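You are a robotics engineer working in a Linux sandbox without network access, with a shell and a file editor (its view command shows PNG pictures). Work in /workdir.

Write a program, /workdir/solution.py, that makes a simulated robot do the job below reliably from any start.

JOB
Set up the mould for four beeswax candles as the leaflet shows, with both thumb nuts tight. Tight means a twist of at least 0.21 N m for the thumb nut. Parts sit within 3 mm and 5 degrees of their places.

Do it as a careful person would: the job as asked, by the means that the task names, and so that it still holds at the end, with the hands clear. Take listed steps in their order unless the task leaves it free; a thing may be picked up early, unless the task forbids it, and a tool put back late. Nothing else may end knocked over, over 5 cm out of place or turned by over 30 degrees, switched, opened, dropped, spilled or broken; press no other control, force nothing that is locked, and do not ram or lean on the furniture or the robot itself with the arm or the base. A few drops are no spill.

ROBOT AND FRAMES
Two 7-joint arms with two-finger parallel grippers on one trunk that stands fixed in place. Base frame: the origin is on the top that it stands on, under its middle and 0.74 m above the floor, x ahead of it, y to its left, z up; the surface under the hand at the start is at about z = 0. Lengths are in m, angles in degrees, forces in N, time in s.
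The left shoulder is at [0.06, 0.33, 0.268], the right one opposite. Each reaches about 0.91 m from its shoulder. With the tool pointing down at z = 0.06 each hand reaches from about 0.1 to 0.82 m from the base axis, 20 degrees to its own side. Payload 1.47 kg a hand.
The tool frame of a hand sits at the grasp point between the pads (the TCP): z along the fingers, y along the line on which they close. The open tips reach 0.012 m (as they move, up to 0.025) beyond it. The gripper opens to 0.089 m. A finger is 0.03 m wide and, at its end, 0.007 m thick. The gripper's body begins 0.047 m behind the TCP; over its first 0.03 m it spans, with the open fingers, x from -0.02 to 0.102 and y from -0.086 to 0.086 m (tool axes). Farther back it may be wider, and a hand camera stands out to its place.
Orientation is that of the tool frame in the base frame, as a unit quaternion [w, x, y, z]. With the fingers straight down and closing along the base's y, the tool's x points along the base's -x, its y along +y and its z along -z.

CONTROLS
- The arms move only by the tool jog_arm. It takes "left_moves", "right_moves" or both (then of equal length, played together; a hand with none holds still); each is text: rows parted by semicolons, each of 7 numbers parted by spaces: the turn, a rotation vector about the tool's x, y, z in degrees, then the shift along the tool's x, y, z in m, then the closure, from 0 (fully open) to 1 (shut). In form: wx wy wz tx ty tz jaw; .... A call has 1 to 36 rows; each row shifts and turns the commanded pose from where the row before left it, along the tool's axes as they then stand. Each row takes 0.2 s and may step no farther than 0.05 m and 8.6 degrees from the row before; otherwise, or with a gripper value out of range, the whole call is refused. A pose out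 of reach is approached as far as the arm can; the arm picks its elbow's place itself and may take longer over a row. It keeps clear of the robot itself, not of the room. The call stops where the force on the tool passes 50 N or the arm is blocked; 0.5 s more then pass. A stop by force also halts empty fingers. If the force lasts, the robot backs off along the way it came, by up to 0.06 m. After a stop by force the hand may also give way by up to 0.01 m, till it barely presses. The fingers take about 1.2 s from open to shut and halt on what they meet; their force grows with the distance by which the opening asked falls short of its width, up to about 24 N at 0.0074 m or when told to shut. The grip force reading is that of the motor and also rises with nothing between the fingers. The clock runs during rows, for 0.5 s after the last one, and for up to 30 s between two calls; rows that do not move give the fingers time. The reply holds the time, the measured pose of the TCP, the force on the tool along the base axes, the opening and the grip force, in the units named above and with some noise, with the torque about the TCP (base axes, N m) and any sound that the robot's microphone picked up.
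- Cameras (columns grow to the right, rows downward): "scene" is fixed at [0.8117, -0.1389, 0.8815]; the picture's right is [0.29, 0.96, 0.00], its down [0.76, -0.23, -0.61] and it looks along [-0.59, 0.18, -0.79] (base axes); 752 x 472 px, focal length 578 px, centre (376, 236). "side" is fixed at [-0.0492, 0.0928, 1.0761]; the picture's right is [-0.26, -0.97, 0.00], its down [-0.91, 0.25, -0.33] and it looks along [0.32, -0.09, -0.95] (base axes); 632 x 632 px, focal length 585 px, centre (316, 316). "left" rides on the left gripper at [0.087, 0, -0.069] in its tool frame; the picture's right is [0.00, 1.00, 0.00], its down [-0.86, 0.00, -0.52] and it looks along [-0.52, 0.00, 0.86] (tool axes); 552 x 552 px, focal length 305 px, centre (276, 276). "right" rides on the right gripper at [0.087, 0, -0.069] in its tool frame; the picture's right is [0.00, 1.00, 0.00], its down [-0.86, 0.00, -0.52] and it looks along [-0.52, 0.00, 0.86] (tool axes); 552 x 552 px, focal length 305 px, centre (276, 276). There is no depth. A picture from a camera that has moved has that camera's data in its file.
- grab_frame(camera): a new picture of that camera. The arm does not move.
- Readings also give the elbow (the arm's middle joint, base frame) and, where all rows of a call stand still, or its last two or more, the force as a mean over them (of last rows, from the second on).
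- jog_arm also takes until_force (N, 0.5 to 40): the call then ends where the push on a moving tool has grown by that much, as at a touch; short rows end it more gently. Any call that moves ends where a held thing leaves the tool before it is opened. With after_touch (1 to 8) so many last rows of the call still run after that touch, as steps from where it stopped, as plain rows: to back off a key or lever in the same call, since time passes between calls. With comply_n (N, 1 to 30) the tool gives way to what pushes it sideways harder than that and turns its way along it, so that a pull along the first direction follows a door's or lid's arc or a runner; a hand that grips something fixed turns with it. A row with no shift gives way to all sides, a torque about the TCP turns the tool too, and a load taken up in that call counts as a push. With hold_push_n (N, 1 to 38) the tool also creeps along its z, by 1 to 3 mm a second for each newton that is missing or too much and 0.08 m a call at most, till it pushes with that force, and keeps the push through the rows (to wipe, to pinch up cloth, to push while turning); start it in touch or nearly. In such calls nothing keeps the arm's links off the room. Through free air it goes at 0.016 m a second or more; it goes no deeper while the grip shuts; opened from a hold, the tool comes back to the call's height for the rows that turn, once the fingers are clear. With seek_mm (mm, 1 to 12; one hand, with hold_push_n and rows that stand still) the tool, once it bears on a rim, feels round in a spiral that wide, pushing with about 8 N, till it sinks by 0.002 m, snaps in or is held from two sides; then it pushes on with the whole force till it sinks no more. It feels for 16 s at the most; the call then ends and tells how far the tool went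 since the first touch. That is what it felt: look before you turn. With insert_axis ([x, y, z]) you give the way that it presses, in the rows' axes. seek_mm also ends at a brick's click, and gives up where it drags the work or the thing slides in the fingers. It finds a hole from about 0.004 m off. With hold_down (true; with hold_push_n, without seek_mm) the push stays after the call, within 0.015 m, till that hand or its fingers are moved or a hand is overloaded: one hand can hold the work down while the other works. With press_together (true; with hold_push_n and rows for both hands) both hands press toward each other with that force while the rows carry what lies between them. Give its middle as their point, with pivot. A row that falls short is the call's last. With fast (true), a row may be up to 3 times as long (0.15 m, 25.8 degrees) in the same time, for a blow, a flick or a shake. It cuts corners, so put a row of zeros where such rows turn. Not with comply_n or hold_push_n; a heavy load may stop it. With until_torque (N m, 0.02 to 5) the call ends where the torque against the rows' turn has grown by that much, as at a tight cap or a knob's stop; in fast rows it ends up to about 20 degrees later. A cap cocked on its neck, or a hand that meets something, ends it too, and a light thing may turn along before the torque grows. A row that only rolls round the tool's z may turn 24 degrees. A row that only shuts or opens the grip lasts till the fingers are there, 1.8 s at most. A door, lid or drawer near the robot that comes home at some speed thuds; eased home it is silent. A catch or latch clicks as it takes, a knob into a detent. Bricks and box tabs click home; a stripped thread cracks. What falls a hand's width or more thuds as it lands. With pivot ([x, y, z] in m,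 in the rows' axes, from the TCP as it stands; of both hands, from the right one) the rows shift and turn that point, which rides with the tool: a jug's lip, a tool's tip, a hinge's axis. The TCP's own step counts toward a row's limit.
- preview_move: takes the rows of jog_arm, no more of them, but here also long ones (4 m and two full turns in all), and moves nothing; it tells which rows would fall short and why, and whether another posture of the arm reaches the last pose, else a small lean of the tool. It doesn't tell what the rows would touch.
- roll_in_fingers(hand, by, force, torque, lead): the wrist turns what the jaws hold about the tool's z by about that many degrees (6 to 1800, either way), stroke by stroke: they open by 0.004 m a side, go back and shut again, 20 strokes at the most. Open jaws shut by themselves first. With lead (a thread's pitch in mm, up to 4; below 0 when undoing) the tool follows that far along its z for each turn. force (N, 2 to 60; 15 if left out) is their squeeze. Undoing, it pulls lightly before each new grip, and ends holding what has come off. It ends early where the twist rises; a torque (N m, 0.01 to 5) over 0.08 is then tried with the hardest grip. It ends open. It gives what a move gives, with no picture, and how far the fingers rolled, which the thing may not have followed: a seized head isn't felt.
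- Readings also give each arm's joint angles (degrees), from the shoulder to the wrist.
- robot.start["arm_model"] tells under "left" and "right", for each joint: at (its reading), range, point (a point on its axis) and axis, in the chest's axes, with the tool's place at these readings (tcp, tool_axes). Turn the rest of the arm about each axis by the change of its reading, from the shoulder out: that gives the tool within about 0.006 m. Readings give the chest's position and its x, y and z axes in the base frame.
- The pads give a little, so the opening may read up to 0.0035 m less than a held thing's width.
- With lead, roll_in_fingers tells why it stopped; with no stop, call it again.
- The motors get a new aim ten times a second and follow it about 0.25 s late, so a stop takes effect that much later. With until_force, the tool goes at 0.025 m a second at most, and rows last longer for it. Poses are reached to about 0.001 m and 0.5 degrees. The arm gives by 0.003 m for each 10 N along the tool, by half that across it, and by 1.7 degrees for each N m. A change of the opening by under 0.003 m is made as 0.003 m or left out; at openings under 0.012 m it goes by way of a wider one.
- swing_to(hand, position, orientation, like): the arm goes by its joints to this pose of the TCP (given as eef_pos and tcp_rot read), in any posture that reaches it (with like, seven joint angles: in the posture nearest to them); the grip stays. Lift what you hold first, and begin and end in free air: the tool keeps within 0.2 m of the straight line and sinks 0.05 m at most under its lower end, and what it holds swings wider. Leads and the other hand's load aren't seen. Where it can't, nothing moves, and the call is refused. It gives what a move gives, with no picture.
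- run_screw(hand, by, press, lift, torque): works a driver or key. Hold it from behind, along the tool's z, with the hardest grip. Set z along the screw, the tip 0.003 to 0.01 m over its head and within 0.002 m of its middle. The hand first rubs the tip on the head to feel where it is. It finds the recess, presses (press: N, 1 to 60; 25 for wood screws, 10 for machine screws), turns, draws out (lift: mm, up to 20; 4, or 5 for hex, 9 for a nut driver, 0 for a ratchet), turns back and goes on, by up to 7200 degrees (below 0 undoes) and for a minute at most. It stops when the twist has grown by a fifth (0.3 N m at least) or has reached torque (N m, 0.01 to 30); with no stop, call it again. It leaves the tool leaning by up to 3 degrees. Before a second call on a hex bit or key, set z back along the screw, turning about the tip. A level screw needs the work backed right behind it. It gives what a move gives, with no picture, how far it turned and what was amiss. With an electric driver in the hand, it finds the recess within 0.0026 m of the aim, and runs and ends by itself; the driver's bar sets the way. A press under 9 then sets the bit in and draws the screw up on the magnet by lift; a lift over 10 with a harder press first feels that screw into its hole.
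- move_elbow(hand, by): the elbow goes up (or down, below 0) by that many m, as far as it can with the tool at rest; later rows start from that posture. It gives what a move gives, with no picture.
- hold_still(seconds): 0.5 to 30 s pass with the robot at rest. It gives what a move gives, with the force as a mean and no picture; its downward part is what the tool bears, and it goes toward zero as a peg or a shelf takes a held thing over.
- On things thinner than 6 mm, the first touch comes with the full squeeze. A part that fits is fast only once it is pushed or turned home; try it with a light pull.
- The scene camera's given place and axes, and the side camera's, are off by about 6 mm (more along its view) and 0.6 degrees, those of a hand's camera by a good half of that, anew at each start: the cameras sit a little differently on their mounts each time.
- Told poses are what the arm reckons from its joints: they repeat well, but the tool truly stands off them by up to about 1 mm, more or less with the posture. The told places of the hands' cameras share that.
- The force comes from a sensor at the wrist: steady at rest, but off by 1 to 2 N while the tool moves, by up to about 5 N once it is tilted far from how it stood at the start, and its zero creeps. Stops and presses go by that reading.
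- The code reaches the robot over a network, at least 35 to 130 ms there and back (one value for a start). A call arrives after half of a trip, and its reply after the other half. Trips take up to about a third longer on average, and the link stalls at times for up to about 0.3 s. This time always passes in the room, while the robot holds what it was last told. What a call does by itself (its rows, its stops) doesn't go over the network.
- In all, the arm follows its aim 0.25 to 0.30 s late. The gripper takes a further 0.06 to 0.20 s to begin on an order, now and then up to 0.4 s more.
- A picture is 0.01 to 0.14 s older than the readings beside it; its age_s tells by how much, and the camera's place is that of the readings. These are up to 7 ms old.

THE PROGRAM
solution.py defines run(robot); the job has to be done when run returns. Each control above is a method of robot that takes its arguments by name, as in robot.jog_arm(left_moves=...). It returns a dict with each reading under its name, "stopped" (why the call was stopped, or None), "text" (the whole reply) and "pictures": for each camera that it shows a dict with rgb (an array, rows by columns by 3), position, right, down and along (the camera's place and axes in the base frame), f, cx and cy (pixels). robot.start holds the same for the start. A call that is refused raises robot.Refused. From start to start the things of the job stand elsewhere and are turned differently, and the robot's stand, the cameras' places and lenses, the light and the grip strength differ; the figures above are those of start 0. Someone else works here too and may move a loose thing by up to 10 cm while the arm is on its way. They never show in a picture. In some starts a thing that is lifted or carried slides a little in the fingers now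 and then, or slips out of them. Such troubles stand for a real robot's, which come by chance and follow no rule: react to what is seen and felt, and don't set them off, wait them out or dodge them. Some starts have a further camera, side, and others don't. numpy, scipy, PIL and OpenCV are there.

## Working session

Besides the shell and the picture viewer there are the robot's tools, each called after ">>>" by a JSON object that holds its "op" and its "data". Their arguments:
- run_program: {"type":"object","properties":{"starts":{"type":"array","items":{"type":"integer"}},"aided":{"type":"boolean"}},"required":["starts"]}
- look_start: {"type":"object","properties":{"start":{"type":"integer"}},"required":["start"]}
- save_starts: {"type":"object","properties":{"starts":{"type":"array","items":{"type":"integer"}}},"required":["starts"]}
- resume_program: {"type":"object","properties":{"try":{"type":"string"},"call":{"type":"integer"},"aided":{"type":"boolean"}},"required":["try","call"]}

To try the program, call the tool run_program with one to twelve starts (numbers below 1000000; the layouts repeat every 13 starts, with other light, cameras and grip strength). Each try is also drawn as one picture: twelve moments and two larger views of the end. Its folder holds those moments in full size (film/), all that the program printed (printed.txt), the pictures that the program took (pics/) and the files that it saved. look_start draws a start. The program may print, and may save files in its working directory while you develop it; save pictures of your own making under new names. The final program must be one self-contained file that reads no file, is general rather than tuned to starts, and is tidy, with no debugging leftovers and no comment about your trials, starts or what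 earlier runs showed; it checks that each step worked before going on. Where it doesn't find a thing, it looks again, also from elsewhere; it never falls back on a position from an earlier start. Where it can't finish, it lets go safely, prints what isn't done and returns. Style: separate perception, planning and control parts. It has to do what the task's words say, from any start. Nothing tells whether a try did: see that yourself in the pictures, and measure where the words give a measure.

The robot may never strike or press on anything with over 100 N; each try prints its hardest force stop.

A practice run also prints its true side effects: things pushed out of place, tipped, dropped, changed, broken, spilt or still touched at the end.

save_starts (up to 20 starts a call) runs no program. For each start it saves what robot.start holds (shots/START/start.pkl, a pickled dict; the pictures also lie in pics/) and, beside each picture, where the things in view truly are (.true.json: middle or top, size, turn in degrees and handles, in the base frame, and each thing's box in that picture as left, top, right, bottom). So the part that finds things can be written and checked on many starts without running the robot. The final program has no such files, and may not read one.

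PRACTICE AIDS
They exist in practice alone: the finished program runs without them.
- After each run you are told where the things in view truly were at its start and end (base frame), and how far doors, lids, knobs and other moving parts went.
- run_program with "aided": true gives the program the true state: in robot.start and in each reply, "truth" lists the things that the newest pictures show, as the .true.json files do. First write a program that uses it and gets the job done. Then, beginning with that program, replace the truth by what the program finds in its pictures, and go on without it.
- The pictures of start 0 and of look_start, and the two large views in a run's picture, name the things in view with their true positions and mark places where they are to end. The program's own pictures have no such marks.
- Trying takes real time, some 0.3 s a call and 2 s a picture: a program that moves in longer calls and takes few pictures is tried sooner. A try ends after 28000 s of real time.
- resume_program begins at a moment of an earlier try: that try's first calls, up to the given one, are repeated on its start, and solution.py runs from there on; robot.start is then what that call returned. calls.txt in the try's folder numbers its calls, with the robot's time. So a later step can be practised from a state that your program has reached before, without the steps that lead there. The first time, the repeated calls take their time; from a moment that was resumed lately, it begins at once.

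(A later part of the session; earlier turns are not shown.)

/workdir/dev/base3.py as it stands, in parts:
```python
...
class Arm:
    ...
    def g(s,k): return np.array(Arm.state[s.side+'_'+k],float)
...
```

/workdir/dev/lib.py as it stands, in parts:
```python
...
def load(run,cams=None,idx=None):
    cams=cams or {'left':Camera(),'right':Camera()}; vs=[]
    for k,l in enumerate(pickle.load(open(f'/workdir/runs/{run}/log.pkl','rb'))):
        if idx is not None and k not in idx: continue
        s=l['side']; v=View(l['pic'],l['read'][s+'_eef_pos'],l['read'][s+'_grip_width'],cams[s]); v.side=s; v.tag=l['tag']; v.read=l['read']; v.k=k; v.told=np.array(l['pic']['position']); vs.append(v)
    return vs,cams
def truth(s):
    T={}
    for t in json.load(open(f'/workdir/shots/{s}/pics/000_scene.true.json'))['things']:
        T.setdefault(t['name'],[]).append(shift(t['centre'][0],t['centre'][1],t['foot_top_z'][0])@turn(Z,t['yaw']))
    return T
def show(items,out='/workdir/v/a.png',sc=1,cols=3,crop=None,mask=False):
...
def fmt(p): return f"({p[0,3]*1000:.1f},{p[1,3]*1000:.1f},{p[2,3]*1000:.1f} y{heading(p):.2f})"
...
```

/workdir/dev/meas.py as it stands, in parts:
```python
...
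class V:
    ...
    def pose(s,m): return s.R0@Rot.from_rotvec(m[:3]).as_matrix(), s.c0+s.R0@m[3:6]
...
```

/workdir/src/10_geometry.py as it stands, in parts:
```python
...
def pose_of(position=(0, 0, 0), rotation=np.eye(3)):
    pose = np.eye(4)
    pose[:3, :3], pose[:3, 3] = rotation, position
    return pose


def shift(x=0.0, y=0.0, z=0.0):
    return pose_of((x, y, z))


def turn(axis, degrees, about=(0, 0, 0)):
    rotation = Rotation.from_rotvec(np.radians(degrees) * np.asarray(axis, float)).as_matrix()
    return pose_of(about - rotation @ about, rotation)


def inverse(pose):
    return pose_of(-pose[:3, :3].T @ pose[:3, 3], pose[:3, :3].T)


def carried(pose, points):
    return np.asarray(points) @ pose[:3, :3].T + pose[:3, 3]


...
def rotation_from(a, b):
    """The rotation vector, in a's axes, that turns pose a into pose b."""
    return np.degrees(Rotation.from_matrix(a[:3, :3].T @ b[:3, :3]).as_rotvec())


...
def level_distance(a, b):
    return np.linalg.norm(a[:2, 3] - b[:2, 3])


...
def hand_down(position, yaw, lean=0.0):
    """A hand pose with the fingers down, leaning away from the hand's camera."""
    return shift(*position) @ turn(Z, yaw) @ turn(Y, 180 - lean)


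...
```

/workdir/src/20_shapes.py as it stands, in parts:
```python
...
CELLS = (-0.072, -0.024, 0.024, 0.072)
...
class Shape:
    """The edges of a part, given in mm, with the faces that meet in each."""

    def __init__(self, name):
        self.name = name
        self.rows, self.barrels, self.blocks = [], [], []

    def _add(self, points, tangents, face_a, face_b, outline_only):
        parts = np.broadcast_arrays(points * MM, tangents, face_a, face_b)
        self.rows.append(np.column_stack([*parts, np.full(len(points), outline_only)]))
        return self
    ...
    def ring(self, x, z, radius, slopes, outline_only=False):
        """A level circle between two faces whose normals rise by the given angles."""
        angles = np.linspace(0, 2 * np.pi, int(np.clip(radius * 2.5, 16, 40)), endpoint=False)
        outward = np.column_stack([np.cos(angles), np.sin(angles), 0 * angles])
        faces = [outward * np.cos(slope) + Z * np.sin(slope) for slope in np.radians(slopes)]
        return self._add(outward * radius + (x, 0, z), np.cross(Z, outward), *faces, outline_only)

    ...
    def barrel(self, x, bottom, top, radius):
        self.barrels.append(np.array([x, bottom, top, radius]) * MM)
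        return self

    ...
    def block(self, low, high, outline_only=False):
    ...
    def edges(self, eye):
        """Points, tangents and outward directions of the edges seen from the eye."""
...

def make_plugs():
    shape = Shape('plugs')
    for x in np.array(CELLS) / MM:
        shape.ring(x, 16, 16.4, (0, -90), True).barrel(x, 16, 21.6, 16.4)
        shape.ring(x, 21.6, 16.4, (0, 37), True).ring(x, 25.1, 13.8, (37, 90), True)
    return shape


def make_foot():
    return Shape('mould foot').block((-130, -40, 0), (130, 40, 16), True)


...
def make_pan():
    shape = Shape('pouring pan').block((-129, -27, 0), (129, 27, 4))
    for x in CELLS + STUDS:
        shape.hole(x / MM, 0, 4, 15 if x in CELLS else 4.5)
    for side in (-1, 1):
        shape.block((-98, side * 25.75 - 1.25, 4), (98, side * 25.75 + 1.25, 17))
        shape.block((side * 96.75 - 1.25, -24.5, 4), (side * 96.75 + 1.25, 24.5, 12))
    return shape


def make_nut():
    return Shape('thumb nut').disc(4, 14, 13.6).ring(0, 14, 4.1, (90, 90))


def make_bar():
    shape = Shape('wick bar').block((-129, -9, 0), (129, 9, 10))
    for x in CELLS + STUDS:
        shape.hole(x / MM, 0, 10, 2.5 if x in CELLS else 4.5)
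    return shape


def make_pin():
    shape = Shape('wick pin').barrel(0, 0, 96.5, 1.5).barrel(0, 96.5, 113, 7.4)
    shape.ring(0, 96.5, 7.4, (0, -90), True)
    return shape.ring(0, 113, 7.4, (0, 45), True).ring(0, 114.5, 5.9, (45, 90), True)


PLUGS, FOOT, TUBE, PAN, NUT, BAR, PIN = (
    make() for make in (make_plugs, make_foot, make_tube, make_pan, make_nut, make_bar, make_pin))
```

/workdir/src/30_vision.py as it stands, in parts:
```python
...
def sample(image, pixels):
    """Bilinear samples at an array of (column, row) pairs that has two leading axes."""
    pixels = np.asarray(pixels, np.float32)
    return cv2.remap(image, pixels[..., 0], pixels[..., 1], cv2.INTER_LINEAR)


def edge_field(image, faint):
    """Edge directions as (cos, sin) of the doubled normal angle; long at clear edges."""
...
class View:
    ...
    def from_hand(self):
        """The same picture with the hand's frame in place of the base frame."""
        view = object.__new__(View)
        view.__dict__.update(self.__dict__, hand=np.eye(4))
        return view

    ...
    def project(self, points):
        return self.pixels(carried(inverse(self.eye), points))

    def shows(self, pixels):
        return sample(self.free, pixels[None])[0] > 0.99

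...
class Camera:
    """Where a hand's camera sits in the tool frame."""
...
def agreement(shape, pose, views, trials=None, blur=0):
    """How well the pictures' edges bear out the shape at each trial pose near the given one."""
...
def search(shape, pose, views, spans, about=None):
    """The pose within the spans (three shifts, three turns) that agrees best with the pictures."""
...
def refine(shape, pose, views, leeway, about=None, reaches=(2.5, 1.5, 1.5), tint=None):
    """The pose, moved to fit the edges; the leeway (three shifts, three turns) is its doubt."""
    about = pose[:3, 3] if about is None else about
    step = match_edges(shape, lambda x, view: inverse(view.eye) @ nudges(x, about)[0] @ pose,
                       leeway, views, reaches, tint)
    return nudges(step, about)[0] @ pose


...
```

```bash
cd /workdir; python3 - <<'E'
s=open('src/20_shapes.py').read()
s=s.replace('''    def __init__(self, name):
        self.name = name
        self.rows, self.barrels, self.blocks = [], [], []
''','''    def __init__(self, name, hue=None, patches=((0, 0, 0),)):
        self.name, self.hue, self.patches = name, hue, np.array(patches, float) * MM
        self.rows, self.barrels, self.blocks = [], [], []
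''').replace('''    """The edges of a part, given in mm, with the faces that meet in each."""
''','''    """A part's edges with the faces that meet in each, and patches that show its hue; all in mm.

    A hue is (log red/green, log green/blue).
    """
''')
s=s.replace("def make_plugs():","""def spots(xs, ys, z):
    return [(x, y, z) for x in xs for y in ys]


def make_plugs():""")
s=s.replace("Shape('plugs')","Shape('plugs', (0.8, 0.15), spots(np.array(CELLS) / MM, (-8, 0, 8), 25))")
s=s.replace("Shape('mould foot').block((-130, -40, 0), (130, 40, 16), True)","Shape('mould foot', (-0.19, 0.16), spots(range(-120, 121, 15), (-33, 33), 16))\n    return shape.block((-130, -40, 0), (130, 40, 16), True)").replace("return Shape('mould foot'","shape = Shape('mould foot'")
s=s.replace("Shape('pouring pan').block((-129, -27, 0), (129, 27, 4))","Shape('pouring pan', (0.72, 0.78), spots(range(-120, 121, 15), (-19, 19), 4))\n    shape.block((-129, -27, 0), (129, 27, 4))")
s=s.replace("return Shape('thumb nut').disc","shape = Shape('thumb nut', (0.33, 0.7), spots((-7, 7), (-7, 0, 7), 13) + spots((0,), (-9, 9), 13))\n    return shape.disc")
s=s.replace("Shape('wick bar').block((-129, -9, 0), (129, 9, 10))","Shape('wick bar', (0.22, 0.32), spots(range(-96, 97, 16), (-5, 5), 10))\n    shape.block((-129, -9, 0), (129, 9, 10))")
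s=s.replace("Shape('wick pin').barrel(0, 0, 96.5, 1.5).barrel(0, 96.5, 113, 7.4)\n    shape.ring(","Shape('wick pin', (0.9, 0.16), spots((-3, 3), (-3, 3), 110) + spots((0,), (0,), 104))\n    shape.barrel(0, 0, 96.5, 1.5).barrel(0, 96.5, 113, 7.4).ring(")
open('src/20_shapes.py','w').write(s)
E
cat > src/35_find.py <<'E'

# ======================================================================================
# Perception: finding the parts
# ======================================================================================
MAP_PIXEL = 1.25 * MM


def likeness(tones, hue):
    misses = (tones[..., 0] - tones[..., 1] - hue[0]) ** 2 + (tones[..., 1] - tones[..., 2] - hue[1]) ** 2
    return np.exp(-(misses / 0.24 ** 2) ** 1.5)


def hue_shown(shape, pose, views):
    """The share of the shape's patches that have its hue in the pictures."""
    if shape.hue is None:
        return 1.0
    shares = []
    for view in views:
        pixels = view.project(carried(pose, shape.patches))
        shares.extend(likeness(sample(view.tones, pixels[None])[0], shape.hue)[view.shows(pixels)])
    return np.mean(shares) if shares else 0.0


def level_map(views, corner, size, level, hue):
    """Edges and likeness to a hue on a level plane, as all the pictures show it together."""
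    grid = np.stack(np.meshgrid(np.arange(size[0]), np.arange(size[1]), [0]), -1)[:, :, 0] * MAP_PIXEL
    total, count = np.zeros((size[1], size[0], 3), np.float32), 0
    for view in views:
        pixels = view.project(grid + (*corner, level))
        tones, shown = sample(view.tones, pixels), cv2.erode(sample(view.free, pixels), np.ones((5, 5)))
        tinted = likeness(tones, hue) if hue else 0 * shown
        total += np.dstack([edge_field(tones, 0.03), tinted]) * shown[..., None]
        count += shown
    return cv2.GaussianBlur(total / np.maximum(count, min(len(views), 1.3))[..., None], (0, 0), 0.8)


def level_template(shape, pose, level):
    points, tangents, _ = shape.edges(carried(inverse(pose), 5 * Z))
    points, tangents = carried(pose, points), tangents @ pose[:3, :3].T
    flat = (np.abs(points[:, 2] - level) < 0.005) & (np.abs(tangents[:, 2]) < 0.5)
    points, (tx, ty, _) = points[flat], tangents[flat].T
    half = int(np.linalg.norm(points[:, :2], axis=1).max() / MAP_PIXEL) + 3
    template = np.zeros((2 * half + 1, 2 * half + 1, 3), np.float32)
    columns, rows = (np.rint(points[:, :2] / MAP_PIXEL).astype(int) + half).T
    np.add.at(template, (rows, columns), np.column_stack([ty * ty - tx * tx, -2 * tx * ty, 0 * tx]) / len(tx))
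    if shape.hue:
        columns, rows = (np.rint(carried(pose, shape.patches)[:, :2] / MAP_PIXEL).astype(int) + half).T
        np.add.at(template, (rows, columns, 2), 0.5 / len(rows))
    return template


def candidates(shape, rest, level, yaws, views, middle, span, count):
    """Likely poses of a shape that rests in the given way, within a span of the middle."""
    size = np.rint(2 * np.array(span) / MAP_PIXEL).astype(int)
    corner = np.array(middle[:2]) - span
    templates = [level_template(shape, turn(Z, yaw) @ rest, level) for yaw in yaws]
    margin = len(templates[0]) // 2
    plane = level_map(views, corner - margin * MAP_PIXEL, size + 2 * margin, level, shape.hue)
    scores = np.array([cv2.matchTemplate(plane, template, cv2.TM_CCORR) for template in templates])
    best = scores.max(0)
    rows, columns = np.nonzero(best == maximum_filter(best, 13))
    order = np.argsort(-best[rows, columns])[:count]
    return [shift(*(corner + MAP_PIXEL * np.array([column, row]))) @ turn(Z, yaws[scores[:, row, column].argmax()]) @ rest
            for row, column in zip(rows[order], columns[order])]

E
cat > dev/p3.py <<'E'
exec(open('/workdir/dev/lib.py').read())
import time
CAL=pickle.load(open('dev/cal.pkl','rb'))
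for s in range(1,13):
    vs,cams=load(f'022_start{s}'); T=truth(s); t0=time.time()
    raw=[v for v in vs if v.tag=='foot'][:1]
    c=candidates(PLUGS,np.eye(4),0.022,np.arange(0,180,2),raw,(0.25,0),(0.18,0.2),1)[0]
    print(s,'plugs',fmt(inverse(T['mould foot'][0])@c),end=' ')
    for side in cams: cams[side].mount=CAL[s,side][0]
    for shape,name,side,rest,lev,yaws,n in((TUBE,'mould tube','right',.008,.088,[0],4),(PIN,'wick pin','right',.008,.119,[0],4),(PAN,'pouring pan','left',.016,.020,np.arange(0,180,1.5),1),(BAR,'wick bar','left',.016,.026,np.arange(0,180,1.),1),(NUT,'thumb nut','left',.008,.022,[0],2)):
        views=[v for v in vs if v.tag=='board' and v.side==side]
        cs=candidates(shape,shift(z=rest),lev,yaws,views,(0.28,0.3 if side=='left' else -0.25),(0.2,0.22),n+2); o=[]
        for c in cs:
            rnd=len(yaws)==1
            c=search(shape,c,views,[.002,.002,0,0,0,0 if rnd else 1.5]); c=refine(shape,c,views,[.002,.002,0,0,0,0 if rnd else 1.5])
            e=min(level_distance(c,p) for p in T[name])*1000
            o.append((e,agreement(shape,c,views),hue_shown(shape,c,views)))
        o=np.array(o); g=o[:,0]<4
        print(f"| {shape.name[-4:]} {g[:n].sum()}/{n} e{o[g,0].max():.1f} a{o[g,1].min():.2f} h{o[g,2].min():.2f} x{o[~g,1].max():.2f},{o[~g,2].max():.1f}",end=' ')
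    print(f'{time.time()-t0:.0f}s')
E
python3 dev/p3.py
```

```text
1 plugs (2.3,-0.4,0.0 y179.00) | tube 4/4 e0.7 a0.94 h1.00 x0.16,1.0 |  pin 4/4 e1.6 a0.26 h0.78 x0.17,0.4 |  pan 1/1 e1.2 a0.92 h0.93 x0.66,0.8 |  bar 1/1 e1.4 a1.01 h0.98 x0.74,1.0 |  nut 2/2 e1.3 a0.97 h0.98 x0.72,0.4 9s
2 plugs (-2.5,0.9,0.0 y-179.00) | tube 4/4 e1.5 a0.91 h1.00 x0.19,1.0 |  pin 4/4 e0.9 a0.35 h0.77 x0.04,0.3 |  pan 1/1 e0.9 a0.99 h0.95 x0.68,0.9 |  bar 1/1 e0.6 a1.10 h1.00 x0.81,1.0 |  nut 2/2 e1.1 a1.06 h0.99 x0.73,0.3 7s
3 plugs (3.5,1.9,0.0 y180.00) | tube 4/4 e1.2 a0.91 h1.00 x0.20,1.0 |  pin 4/4 e1.9 a0.42 h0.56 x0.16,0.5 |  pan 1/1 e0.6 a0.92 h0.92 x0.62,0.8 |  bar 1/1 e0.5 a1.11 h0.99 x0.78,1.0 |  nut 2/2 e1.0 a1.05 h0.94 x0.67,0.3 7s
4 plugs (0.3,1.8,0.0 y180.00) | tube 4/4 e0.9 a0.90 h1.00 x0.19,1.0 |  pin 4/4 e1.9 a0.28 h0.84 x0.28,0.4 |  pan 1/1 e0.8 a0.94 h0.95 x0.65,0.8 |  bar 1/1 e0.7 a1.12 h1.00 x0.81,1.0 |  nut 2/2 e0.9 a1.06 h0.95 x0.75,0.2 8s
5 plugs (0.2,2.3,0.0 y179.00) | tube 4/4 e1.0 a0.92 h1.00 x0.23,1.0 |  pin 4/4 e0.9 a0.30 h0.89 x0.32,0.4 |  pan 1/1 e0.5 a0.93 h0.92 x0.66,0.8 |  bar 1/1 e0.4 a1.07 h1.00 x0.78,1.0 |  nut 2/2 e0.8 a1.02 h0.89 x0.71,0.2 8s
6 plugs (-2.2,-0.8,0.0 y-180.00) | tube 4/4 e1.1 a0.94 h1.00 x0.21,1.0 |  pin 4/4 e0.7 a0.31 h0.84 x0.11,0.4 |  pan 1/1 e1.8 a0.91 h0.96 x0.65,0.8 |  bar 1/1 e1.6 a1.00 h0.99 x0.73,1.0 |  nut 2/2 e1.9 a0.94 h0.96 x0.77,0.2 8s
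7 plugs (-6.4,-2.9,0.0 y-179.00) | tube 4/4 e0.3 a0.93 h1.00 x0.23,1.0 |  pin 4/4 e1.1 a0.28 h0.86 x0.11,0.4 |  pan 1/1 e2.1 a0.97 h0.91 x0.68,0.8 |  bar 1/1 e2.0 a1.12 h1.00 x0.81,1.0 |  nut 2/2 e1.8 a1.08 h0.93 x0.69,0.2 8s
8 plugs (1.5,-0.8,0.0 y179.00) | tube 4/4 e3.3 a0.87 h1.00 x0.21,1.0 |  pin 4/4 e3.5 a0.32 h0.87 x0.48,0.4 |  pan 1/1 e0.7 a0.95 h0.92 x0.65,0.8 |  bar 1/1 e0.4 a1.14 h0.99 x0.83,1.0 |  nut 2/2 e0.7 a1.06 h0.92 x0.74,0.3 8s
9 plugs (1.7,-0.3,0.0 y179.00) | tube 4/4 e0.3 a0.87 h1.00 x0.36,1.0 |  pin 4/4 e1.0 a0.36 h0.64 x0.17,0.0 |  pan 1/1 e0.8 a0.94 h0.96 x0.66,0.9 |  bar 1/1 e0.1 a1.07 h1.00 x0.78,1.0 |  nut 2/2 e0.6 a1.04 h0.97 x0.75,0.2 8s
10 plugs (3.7,1.1,0.0 y180.00) | tube 4/4 e0.9 a0.96 h1.00 x0.21,1.0 |  pin 4/4 e1.6 a0.29 h0.88 x0.14,0.4 |  pan 1/1 e0.3 a0.96 h0.94 x0.68,0.8 |  bar 1/1 e0.9 a1.08 h1.00 x0.79,1.0 |  nut 2/2 e1.2 a1.03 h0.98 x0.70,0.2 7s
11 plugs (0.5,-3.0,0.0 y180.00) | tube 4/4 e1.2 a0.93 h1.00 x0.28,1.0 |  pin 4/4 e1.0 a0.37 h0.79 x0.12,0.4 |  pan 1/1 e1.5 a0.95 h0.91 x0.66,0.8 |  bar 1/1 e0.9 a1.05 h0.99 x0.75,1.0 |  nut 2/2 e1.1 a1.00 h0.96 x0.76,0.3 8s
12 plugs (0.4,2.5,0.0 y180.00) | tube 4/4 e1.2 a0.85 h1.00 x0.23,1.0 |  pin 4/4 e1.4 a0.27 h0.84 x-0.04,0.5 |  pan 1/1 e0.9 a0.95 h0.96 x0.67,0.8 |  bar 1/1 e1.2 a0.99 h1.00 x0.72,1.0 |  nut 2/2 e1.7 a0.93 h0.92 x0.80,0.3 8s
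```

```bash
cd /workdir; cat >> dev/lib.py <<'E'
def cams0():
    c={'left':Camera(),'right':Camera()}
    for s,m in(('right',[-1.3,-10.5,-0.3,1.76,3.43,1.04]),('left',[4.0,1.5,-2.1,2.75,-0.63,-6.5])):
        m=np.array(m)/1000; c[s].mount=CAMERA_MOUNT@pose_of(m[3:],Rotation.from_rotvec(m[:3]).as_matrix())
    return c
def fm6(a,b): d=inverse(a)@b; return f"{(d[:3,3]*1000).round(2)} {rotation_from(a,b).round(2)}"
E
cat > dev/p4.py <<'E'
exec(open('/workdir/dev/lib.py').read())
c=cams0(); items=[]
def held(run,idx,shape,grasp_z,lean=0,spans=(.008,.0005,.008,0.5,8,0.5)):
    vs,_=load(run+'_start0',c,idx)
    for k,v in enumerate(vs):
        h=v.from_hand(); p0=inverse(hand_down((0,0,grasp_z),0,lean if k==0 else lean))
        about=np.array([0,0,0.018])
        p=search(shape,p0,[h],spans,about); a0=agreement(shape,p,[h])
        p=refine(shape,p,[h],[.002,.0005,.002,.5,2,.5],about)
        print(run,v.tag,fm6(p0,p),'a%.2f %.2f'%(a0,agreement(shape,p,[h])),'h%.2f'%hue_shown(shape,p,[h]))
        if k==len(vs)-1: items.append((h,[(shape,p)]))
held('012',[1,2],TUBE,0.081)
held('008',[1,4,7],TUBE,0.081)
held('012',[6,7,8],PAN,0.022)
held('013',[3,4],NUT,0.0292,10)
held('021',[3,4,5],BAR,0.0245)
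held('021',[11,12,19,20,27,28,35,36],PIN,0.123)
show(items,sc=1,cols=3)
E
python3 dev/p4.py
```

```text
012 tube_held [ 0.54 -0.32 -0.51] [-0.28 -0.09 -0.09] a1.06 1.07 h1.00
012 tube_above [ 0.32 -0.22 -0.36] [-0.19 -0.04 -0.03] a1.08 1.07 h1.00
008 tube_above [-0.31 -0.03  1.62] [ 0.02 -0.07 -0.19] a1.18 1.18 h1.00
008 tube_above [-0.41  0.24  1.23] [ 0.27 -0.04  0.1 ] a1.19 1.21 h1.00
008 tube_above [-0.16 -0.07  1.85] [-0.02 -0.14  0.04] a1.19 1.19 h1.00
012 pan_grip [ 0.24 -0.05  0.12] [ 0.04 -0.35  0.19] a0.94 0.93 h0.82
012 pan_held [ 0.66 -0.03 -0.05] [-0.3  -0.43  0.03] a0.95 0.95 h0.81
012 pan_above [ 0.69 -0.09 -0.36] [-0.13 -0.75  0.14] a0.95 0.94 h0.42
013 nut_grip [ 3.76 -0.09  0.15] [-0.23 -0.91  0.21] a1.22 1.22 h0.46
013 nut_held [ 4.24 -0.09 -0.2 ] [-0.13 -1.13  0.45] a1.24 1.24 h0.01
021 bar_grip [ 0.31 -0.17 -0.15] [0.03 0.04 0.16] a1.21 1.20 h0.99
021 bar_held [ 0.44 -0.06 -0.34] [ 0.06 -0.11  0.07] a0.99 0.97 h0.99
021 bar_above [ 0.16 -0.21  0.02] [-0.15  0.14  0.12] a1.26 1.27 h0.97
021 pin_held [ 4.46  0.44 -2.7 ] [ 0.26 -0.18 -0.37] a1.05 1.03 h0.43
021 pin_above [ 2.67 -0.76 -3.88] [-0.3   1.42  0.39] a1.16 1.12 h0.35
021 pin_held [15.58 -0.95 -1.42] [-0.45 -6.98 -0.14] a1.07 1.03 h0.52
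021 pin_above [ 3.   -0.88 -4.38] [-0.38  1.06 -0.49] a1.05 1.05 h0.43
021 pin_held [ 3.58 -1.68 -2.91] [-0.78 -0.16  0.27] a0.94 1.01 h0.53
021 pin_above [ 2.27 -1.63 -3.46] [-0.64  0.81  0.26] a0.91 0.91 h0.43
021 pin_held [ 3.64 -0.92 -2.74] [-0.44 -0.14  0.36] a1.00 1.02 h0.56
021 pin_above [ 2.12 -1.09 -3.49] [-0.45  1.07  0.26] a0.89 0.89 h0.49
```

View /workdir/v/a.png

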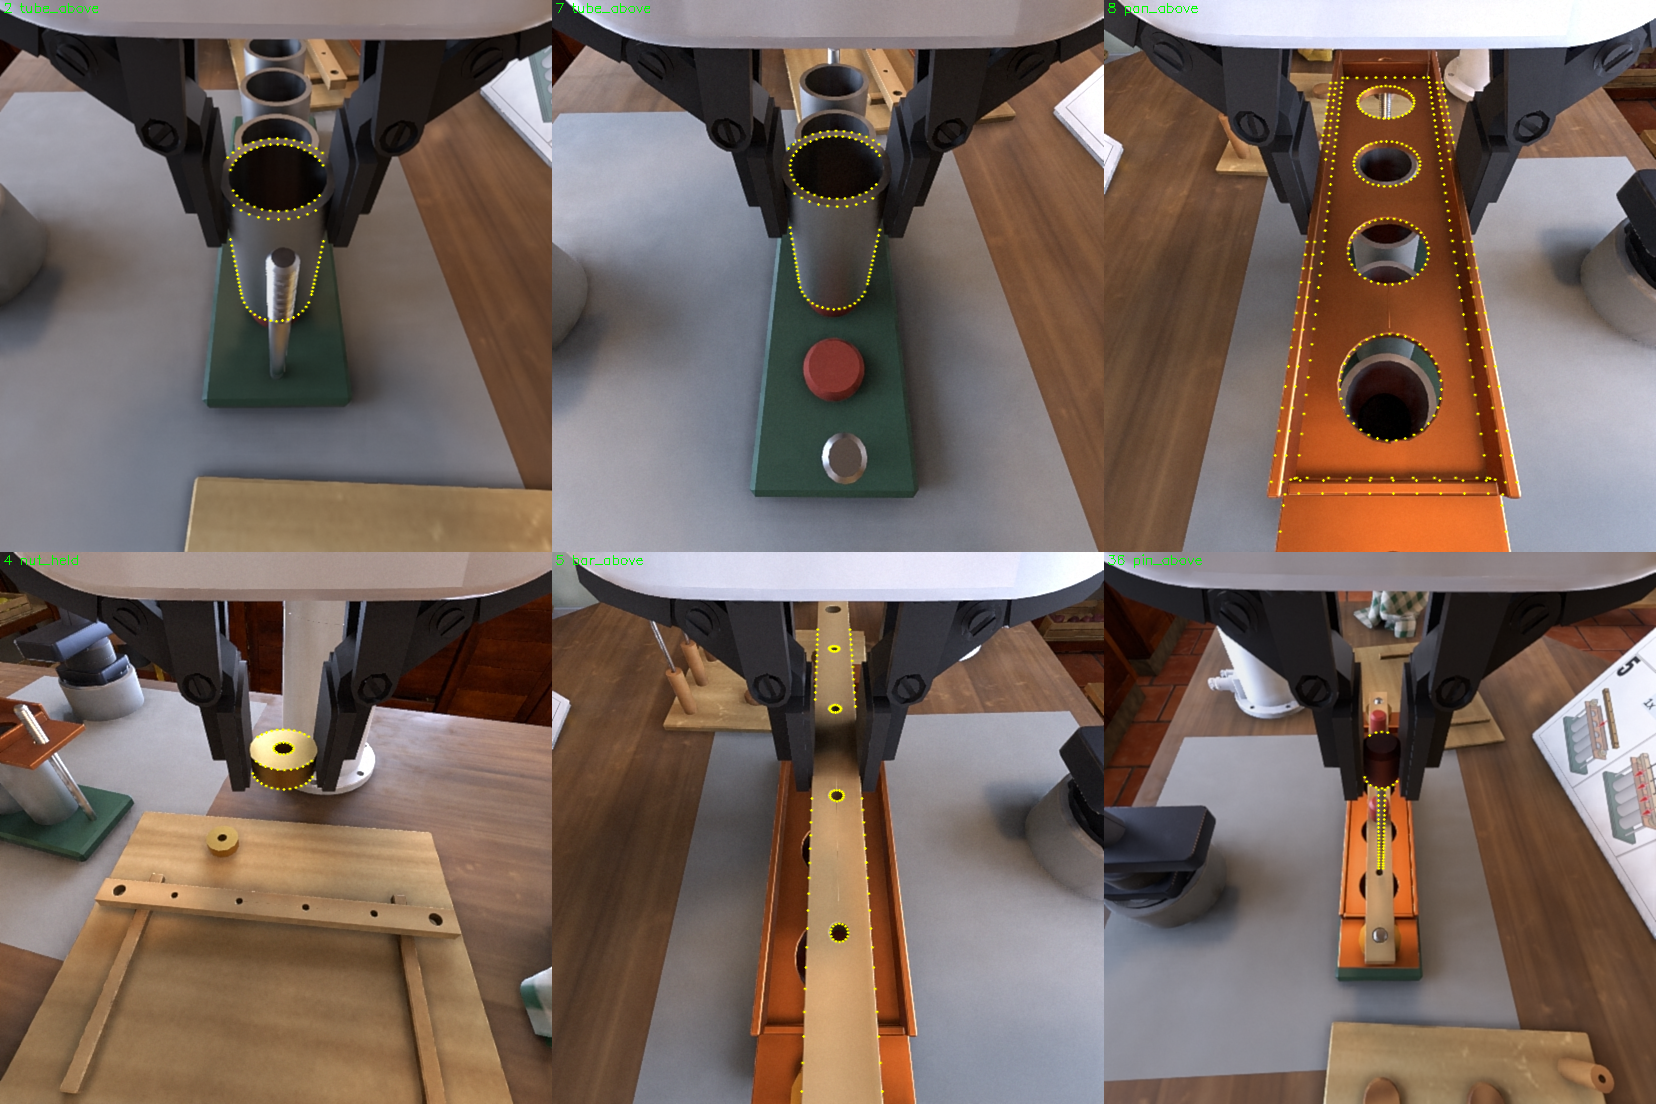

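```bash
cd /workdir; python3 - <<'E'
import pickle,cv2,numpy as np
l=pickle.load(open('runs/021_start0/log.pkl','rb'))
ims=[]
for k in (9,10,11,12,13,19,20,27,28):
    im=l[k]['pic']['rgb'][::-1,::-1,::-1]
    c=im[160:340,250:305].astype(np.float32)
    c=255*(c/255)**0.7
    ims.append(cv2.resize(c.astype(np.uint8),None,fx=3.2,fy=3.2,interpolation=cv2.INTER_CUBIC))
cv2.imwrite('v/a.png',np.hstack(ims))
E
```

```text
(no output)
```

View /workdir/v/a.png

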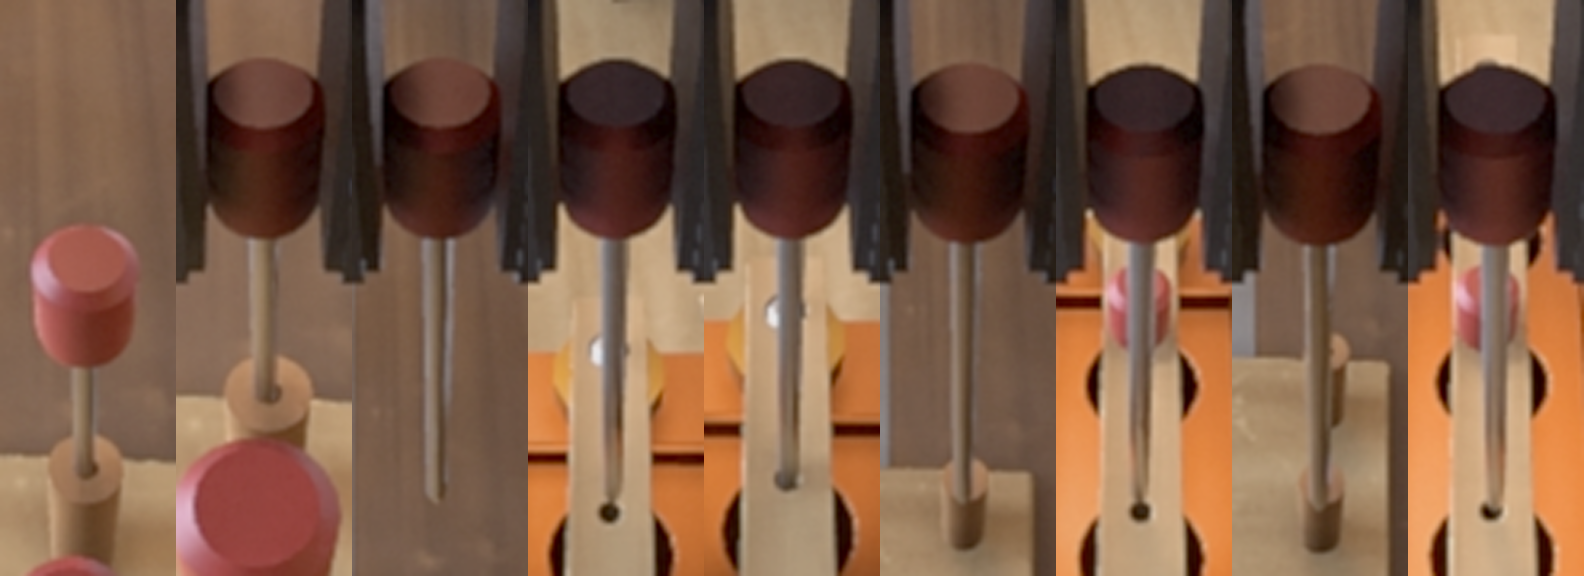

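```bash
cd /workdir; for r in 012 013 021; do echo "== $r"; sed -n '/^def run(robot)/,$p' runs/${r}_start0/solution.py | sed -n '/^def main/,$p' | cut -c1-260; done; echo; cut -c1-150 runs/020_start0/printed.txt | tail -42
```

```text
== 012
def main(robot):
    L=Arm(robot,'left'); R=Arm(robot,'right')
    T=[0.2067,-0.2891]; R.grip(jaw_for(0.06))
    if not R.to([0.27,-0.275,0.17],Y(180)): return
    R.show('over')
    for lean in (0,5,10):
        for yaw in (195,180,165,150,120):
            RR=Y(yaw)@Ry(-lean); off=-RR[:,2]*0.015
            print(lean,yaw,R.preview([(np.r_[T,0.115]+off,RR),(np.r_[T,0.077]+off,RR),(np.r_[T,0.1]+off,RR),([0.24,-0.28,0.22],RR)])['text'][:150])
    RR=Y(190); off=-RR[:,2]*0.015
    R.go(np.r_[T,0.115]+off,RR,still=2); R.show('pre'); R.snap('tube_pre')
    if np.linalg.norm(R.p[:2]-T)>0.002: return
    R.go(np.r_[T,0.075]+off,step=0.02); R.grip(1); R.show('grip')
    R.go(dz=0.03); R.go([0.24,-0.28,0.22]);R.show('lift'); s=0.072; R.snap('tube_held')
    RR=Y(FY+180); off=-RR[:,2]*0.015
    if not R.to(fp(s,0.212)+off,RR): return
    R.show('over'); R.go(fp(s,0.102)+off,still=2); R.show('above'); R.snap('tube_above'); print(R.p-R.ap)
    R.go(fp(s,0.078)+off,step=0.004,until_force=5); R.show('touch')
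    R.grip(jaw_for(0.06)); R.go(dz=0.1,still=2); R.snap('tube_done')
    R.to([0.3,-0.36,0.3],Y(90)); R.show('park')
    P=[0.3432,0.3347]; PY=-81.7
    L.to([*P,0.15],Y(PY)); L.grip(jaw_for(0.075)); L.snap('pan_pre');  L.show('pre')
    L.go([*P,0.07],still=2); L.snap('pan_pre'); L.show('pre')
    L.go([*P,0.038],step=0.01); L.grip(1); L.show('grip'); L.snap('pan_grip')
    L.go(dz=0.16,still=2); L.show('lift'); L.snap('pan_held')
    if not L.to(fp(0,0.2),Y(FY)): return
    L.go(fp(0,0.154),step=0.02,still=2); L.show('above'); L.snap('pan_above'); print(L.p-L.ap)
    L.go(fp(0,0.112),step=0.004,until_force=4); L.show('touch'); L.snap('pan_touch')
== 013
def main(robot):
    L=Arm(robot,'left'); R=Arm(robot,'right')
    L.grip(jaw_for(0.07)); L.go(dz=0.1,still=2); L.snap('pan_done')
    L.to([0.27,0.33,0.17],Y(-170)); L.grip(jaw_for(0.045)); L.snap('nuts')
    T=[0.2048,0.3647]; RR=Y(-166)@Ry(-10); off=-RR[:,2]*0.0250
    L.go(np.r_[T,0.05]+off,RR,still=2); L.show('pre'); L.snap('nut_pre')
    r=robot.grab_frame(camera='left'); print([(t['name'],t['centre']) for t in r.get('truth',[]) if 'nut' in t['name']])
    L.go(np.r_[T,0.0125]+off,step=0.01); L.grip(1); L.show('grip'); L.snap('nut_grip')
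    L.go(dz=0.03); L.go([0.27,0.33,0.17]); L.show('lift'); L.snap('nut_held')
    S=[0.35,0.12]; RR=Y(180)@Ry(-10); off=-RR[:,2]*0.0250
    L.to(np.r_[S,0.15]+off,RR); L.go(np.r_[S,0.02]+off); L.go(np.r_[S,0.0]+off,step=0.004,until_force=3); L.show('down')
    L.grip(jaw_for(0.045)); L.go(dz=0.04); L.go([*S,0.07],Y(180),still=2); L.snap('nut_pre2')
    L.go([*S,0.0305],step=0.01); L.grip(1); L.show('grip2'); L.snap('nut_grip2')
    L.go(dz=0.17,still=2); L.snap('nut_held2')
    L.to(fp(-0.114,0.2),Y(-90)); L.go(fp(-0.114,0.165),still=2); L.show('above'); L.snap('nut_above')
    L.go(fp(-0.114,0.145),step=0.002,until_force=3); L.show('touch'); L.snap('nut_touch')
== 021
def main(robot):
    L=Arm(robot,'left'); R=Arm(robot,'right')
    L.go(dz=0.05); L.to(fp(0,0.22),Y(FY)); L.snap('nuts_done')
    P=[0.2715,0.3242]; PY=-81.65
    L.to([0.29,0.325,0.17],Y(PY)); L.grip(jaw_for(0.04)); L.snap('bar_pre');  L.show('pre')
    L.go([*P,0.075],still=2); L.snap('bar_pre'); L.show('pre')
    L.go([*P,0.0405],step=0.01); L.grip(1); L.show('grip'); L.snap('bar_grip')
    L.go(dz=0.03); L.go([0.29,0.325,0.2],still=2); L.show('lift'); L.snap('bar_held')
    if not L.to(fp(0,0.2),Y(FY)): return
    L.go(fp(0,0.157),step=0.02,still=2); L.show('above'); L.snap('bar_above'); print(L.p-L.ap)
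    L.go(fp(0,0.133),step=0.004,until_force=3); L.show('touch'); L.snap('bar_touch')
    L.grip(jaw_for(0.03)); L.go(dz=0.08,still=2); L.snap('bar_done'); L.to([0.3,0.36,0.3],Y(-90))
    for T,s in zip([(0.3648,-0.1772),(0.361,-0.227),(0.3565,-0.2755),(0.3533,-0.3264)],(-0.072,-0.024,0.024,0.072)):
        R.to([*T,0.22],Y(FY+180)); R.grip(jaw_for(0.035)); R.snap('pin_pre')
        R.go([*T,0.16],still=2); R.snap('pin_pre')
        R.go([*T,0.131],step=0.01); R.grip(1); R.show('grip'); R.snap('pin_grip')
        R.go(dz=0.06,step=0.02); R.go(dz=0.08,still=2); R.show('lift'); R.snap('pin_held')
        R.to(fp(s,0.27),Y(FY+180)); R.go(fp(s,0.2515),still=2); R.show('above'); R.snap('pin_above')
        r=R.go(fp(s,0.235),step=0.002,until_force=1.0); R.show('touch'); R.snap('pin_touch')
        if r['stopped']: return
        R.go(fp(s,0.145),step=0.005,until_force=2); R.show('down'); R.snap('pin_in')
        R.grip(jaw_for(0.03)); R.go(dz=0.08,still=2); R.snap('pin_done')

110.8:0.16(26.8) 107.8:0.15(26.8) 105.0:0.22(26.8) 101.9:0.25(26.8) 99.1:0.23(26.8) 95.7:0.18(27.2)
    [('foot', [0.219, 0.024, 0.063], -92.0), (' pan', [0.219, 0.023, 0.104], -92.0), (' nut', [0.223, 0.138, 0.107], -7.0), (' nut', [0.215, -0.09, 0.
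top 0.11440581848958928
top 0.11440909166052993
grip t614.5 l p[214.9 -90.4 135.3] tilt[0. 0.] F[ 0.4 -1.8  0.3] T[-0.1  -0.01 -0.1 ] w26.4 g24.2 J[ 41  36  44  93 152 -62  90]  
    [('foot', [0.219, 0.024, 0.063], -92.0), (' pan', [0.219, 0.023, 0.104], -92.0), (' nut', [0.223, 0.138, 0.107], -7.0), (' nut', [0.215, -0.09, 0.
-3.7:0.02(26.0) -5.5:0.24(26.0) -7.3:0.28(26.4) -9.5:0.26(26.4) -11.3:0.32(26.8) -13.2:0.29(27.2) -15.5:0.25(27.2) -17.4:0.26(27.6) -19.5:0.20(27.6) -
    [('foot', [0.219, 0.024, 0.063], -92.0), (' pan', [0.219, 0.023, 0.104], -92.0), (' nut', [0.223, 0.138, 0.107], -7.0), (' nut', [0.215, -0.09, 0.
top 0.11460581848958928
grip t658.4 l p[222.8 137.4 134.6] tilt[-0.1  0. ] F[-0.3 -0.3 -0.1] T[-0.18  0.05  0.  ] w27.6 g23.6 J[-46  22 110 141 153 -50  81]  
    [('foot', [0.219, 0.024, 0.063], -92.0), (' pan', [0.219, 0.023, 0.104], -92.0), (' nut', [0.223, 0.138, 0.107], -7.0), (' nut', [0.215, -0.09, 0.
-4.4:0.18(27.9) -7.6:0.10(27.9) -10.6:0.08(27.9) -13.8:0.06(27.6) -16.7:0.02(27.6) -20.0:0.01(27.2) -23.1:-0.05(26.8) -26.0:-0.12(26.4) -28.7:0.04(26.
    [('foot', [0.219, 0.024, 0.063], -92.0), (' pan', [0.219, 0.023, 0.104], -92.0), (' nut', [0.223, 0.138, 0.107], -19.0), (' nut', [0.215, -0.09, 0
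top 0.11440909166052993
```

```bash
cd /workdir; cat > dev/p5.py <<'E'
exec(open('/workdir/dev/lib.py').read())
c=cams0(); vs,_=load('021_start0',c)
P=[(0.3648,-0.1772),(0.361,-0.227),(0.3565,-0.2755),(0.3533,-0.3264)]
def head(r=7.4,rt=5.9,ch=3,b=96.5,top=114.5,cb=0.0,shaft=None,tip=0.0):
    s=Shape('h').barrel(0,b+cb,top-ch,r).ring(0,top-ch,r,(0,27)).ring(0,top,rt,(27,90))
    if cb: s.ring(0,b+cb,r,(0,-27),True).ring(0,b,r-cb/2,(-27,-90),True)
    else: s.ring(0,b,r,(0,-90),True)
    if shaft is not None:
        s.barrel(0,max(shaft,1.5+tip),b,1.5)
        if shaft==0: s.ring(0,1.5+tip,1.5,(0,-30),True).ring(0,0.3+tip,0.9,(-30,-90),True)
    return s
def score(**k):
    s=head(**k); t=0; o=[]
    for i in range(4):
        V=vs[8+8*i:11+8*i]; p=refine(s,shift(*P[i],0.008),V,[.002,.002,0,0,0,0]); t+=agreement(s,p,V)/4; o.append(fmt(p))
    return round(t,3),o
best=dict(r=7.4,rt=5.9,ch=3,b=96.5,top=114.5,cb=0)
for it in range(2):
    for k,vals in (('top',[113.5,114,114.5,115,115.5]),('rt',[5.3,5.6,5.9,6.2]),('ch',[2,2.5,3,3.5,4]),('r',[7,7.2,7.4,7.6]),('b',[95,96,96.5,97,98]),('cb',[0,1,2,3])):
        sc=[score(**{**best,k:v})[0] for v in vals]; best[k]=vals[int(np.argmax(sc))]
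        if it: print(k,sc)
print(best,score(**best))
items=[]
for i in range(4):
    s=head(**best); p=refine(s,shift(*P[i],0.008),vs[8+8*i:11+8*i],[.002,.002,0,0,0,0])
    h0=inverse(vs[10+8*i].hand)@p; s=head(**best,shaft=0); about=carried(h0,[0,0,0.105])
    for V in ([11],[12],[11,12]):
        H=[vs[k+8*i].from_hand() for k in V]
        h=search(s,h0,H,[.0003,.0002,.002,1,5,0],about); h=refine(s,h,H,[.0003,.0002,.002,.5,1,0],about)
        print(i,V,'head',(carried(h,[0,0,.105])*1000).round(2),'tip',(h[:3,3]*1000).round(2),'prior',(about*1000).round(2),'a%.2f'%agreement(s,h,H))
    items+=[(H[0],[(s,h)])]
show(items,sc=2.5,cols=4,crop=160)
E
python3 dev/p5.py
```

```text
top [np.float64(0.702), np.float64(0.72), np.float64(0.695), np.float64(0.643), np.float64(0.586)]
rt [np.float64(0.687), np.float64(0.72), np.float64(0.695), np.float64(0.632)]
ch [np.float64(0.698), np.float64(0.715), np.float64(0.72), np.float64(0.707), np.float64(0.694)]
r [np.float64(0.664), np.float64(0.697), np.float64(0.72), np.float64(0.683)]
b [np.float64(0.631), np.float64(0.699), np.float64(0.72), np.float64(0.718), np.float64(0.687)]
cb [np.float64(0.72), np.float64(0.716), np.float64(0.677), np.float64(0.609)]
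{'r': 7.4, 'rt': 5.6, 'ch': 3, 'b': 96.5, 'top': 114, 'cb': 0} (np.float64(0.72), ['(365.0,-176.3,8.0 y0.00)', '(361.3,-226.1,8.0 y0.00)', '(356.5,-274.6,8.0 y0.00)', '(353.3,-326.0,8.0 y0.00)'])
0 [11] head [-1.46 -0.39 17.4 ] tip [ -2.54   0.59 122.39] prior [-1.16 -0.66 17.7 ] a0.86
0 [12] head [-1.37 -0.44 17.59] tip [  3.13  -0.58 122.49] prior [-1.16 -0.66 17.7 ] a1.00
0 [11, 12] head [-1.44 -0.29 17.44] tip [ -1.33  -0.25 122.44] prior [-1.16 -0.66 17.7 ] a0.79
1 [11] head [-1.31  0.01 18.08] tip [ -1.38   1.26 123.08] prior [-1.08 -0.01 18.  ] a0.79
1 [12] head [-1.31 -0.1  18.44] tip [  2.69  -0.71 123.36] prior [-1.08 -0.01 18.  ] a0.94
1 [11, 12] head [-1.44 -0.09 18.31] tip [  2.68  -0.51 123.23] prior [-1.08 -0.01 18.  ] a0.79
2 [11] head [-0.77 -0.1  17.86] tip [ -0.2   -1.78 122.85] prior [-0.55 -0.02 17.5 ] a0.85
2 [12] head [-0.75 -0.05 17.96] tip [  2.33  -1.13 122.91] prior [-0.55 -0.02 17.5 ] a0.80
2 [11, 12] head [-0.81 -0.13 17.91] tip [  0.2   -1.73 122.89] prior [-0.55 -0.02 17.5 ] a0.82
3 [11] head [-0.95 -0.09 17.64] tip [ -3.24  -1.03 122.61] prior [-0.64 -0.01 17.5 ] a0.83
3 [12] head [-0.92 -0.2  17.9 ] tip [  2.94  -0.75 122.83] prior [-0.64 -0.01 17.5 ] a0.81
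3 [11, 12] head [-0.87 -0.12 17.58] tip [ -3.03  -1.17 122.55] prior [-0.64 -0.01 17.5 ] a0.79
```

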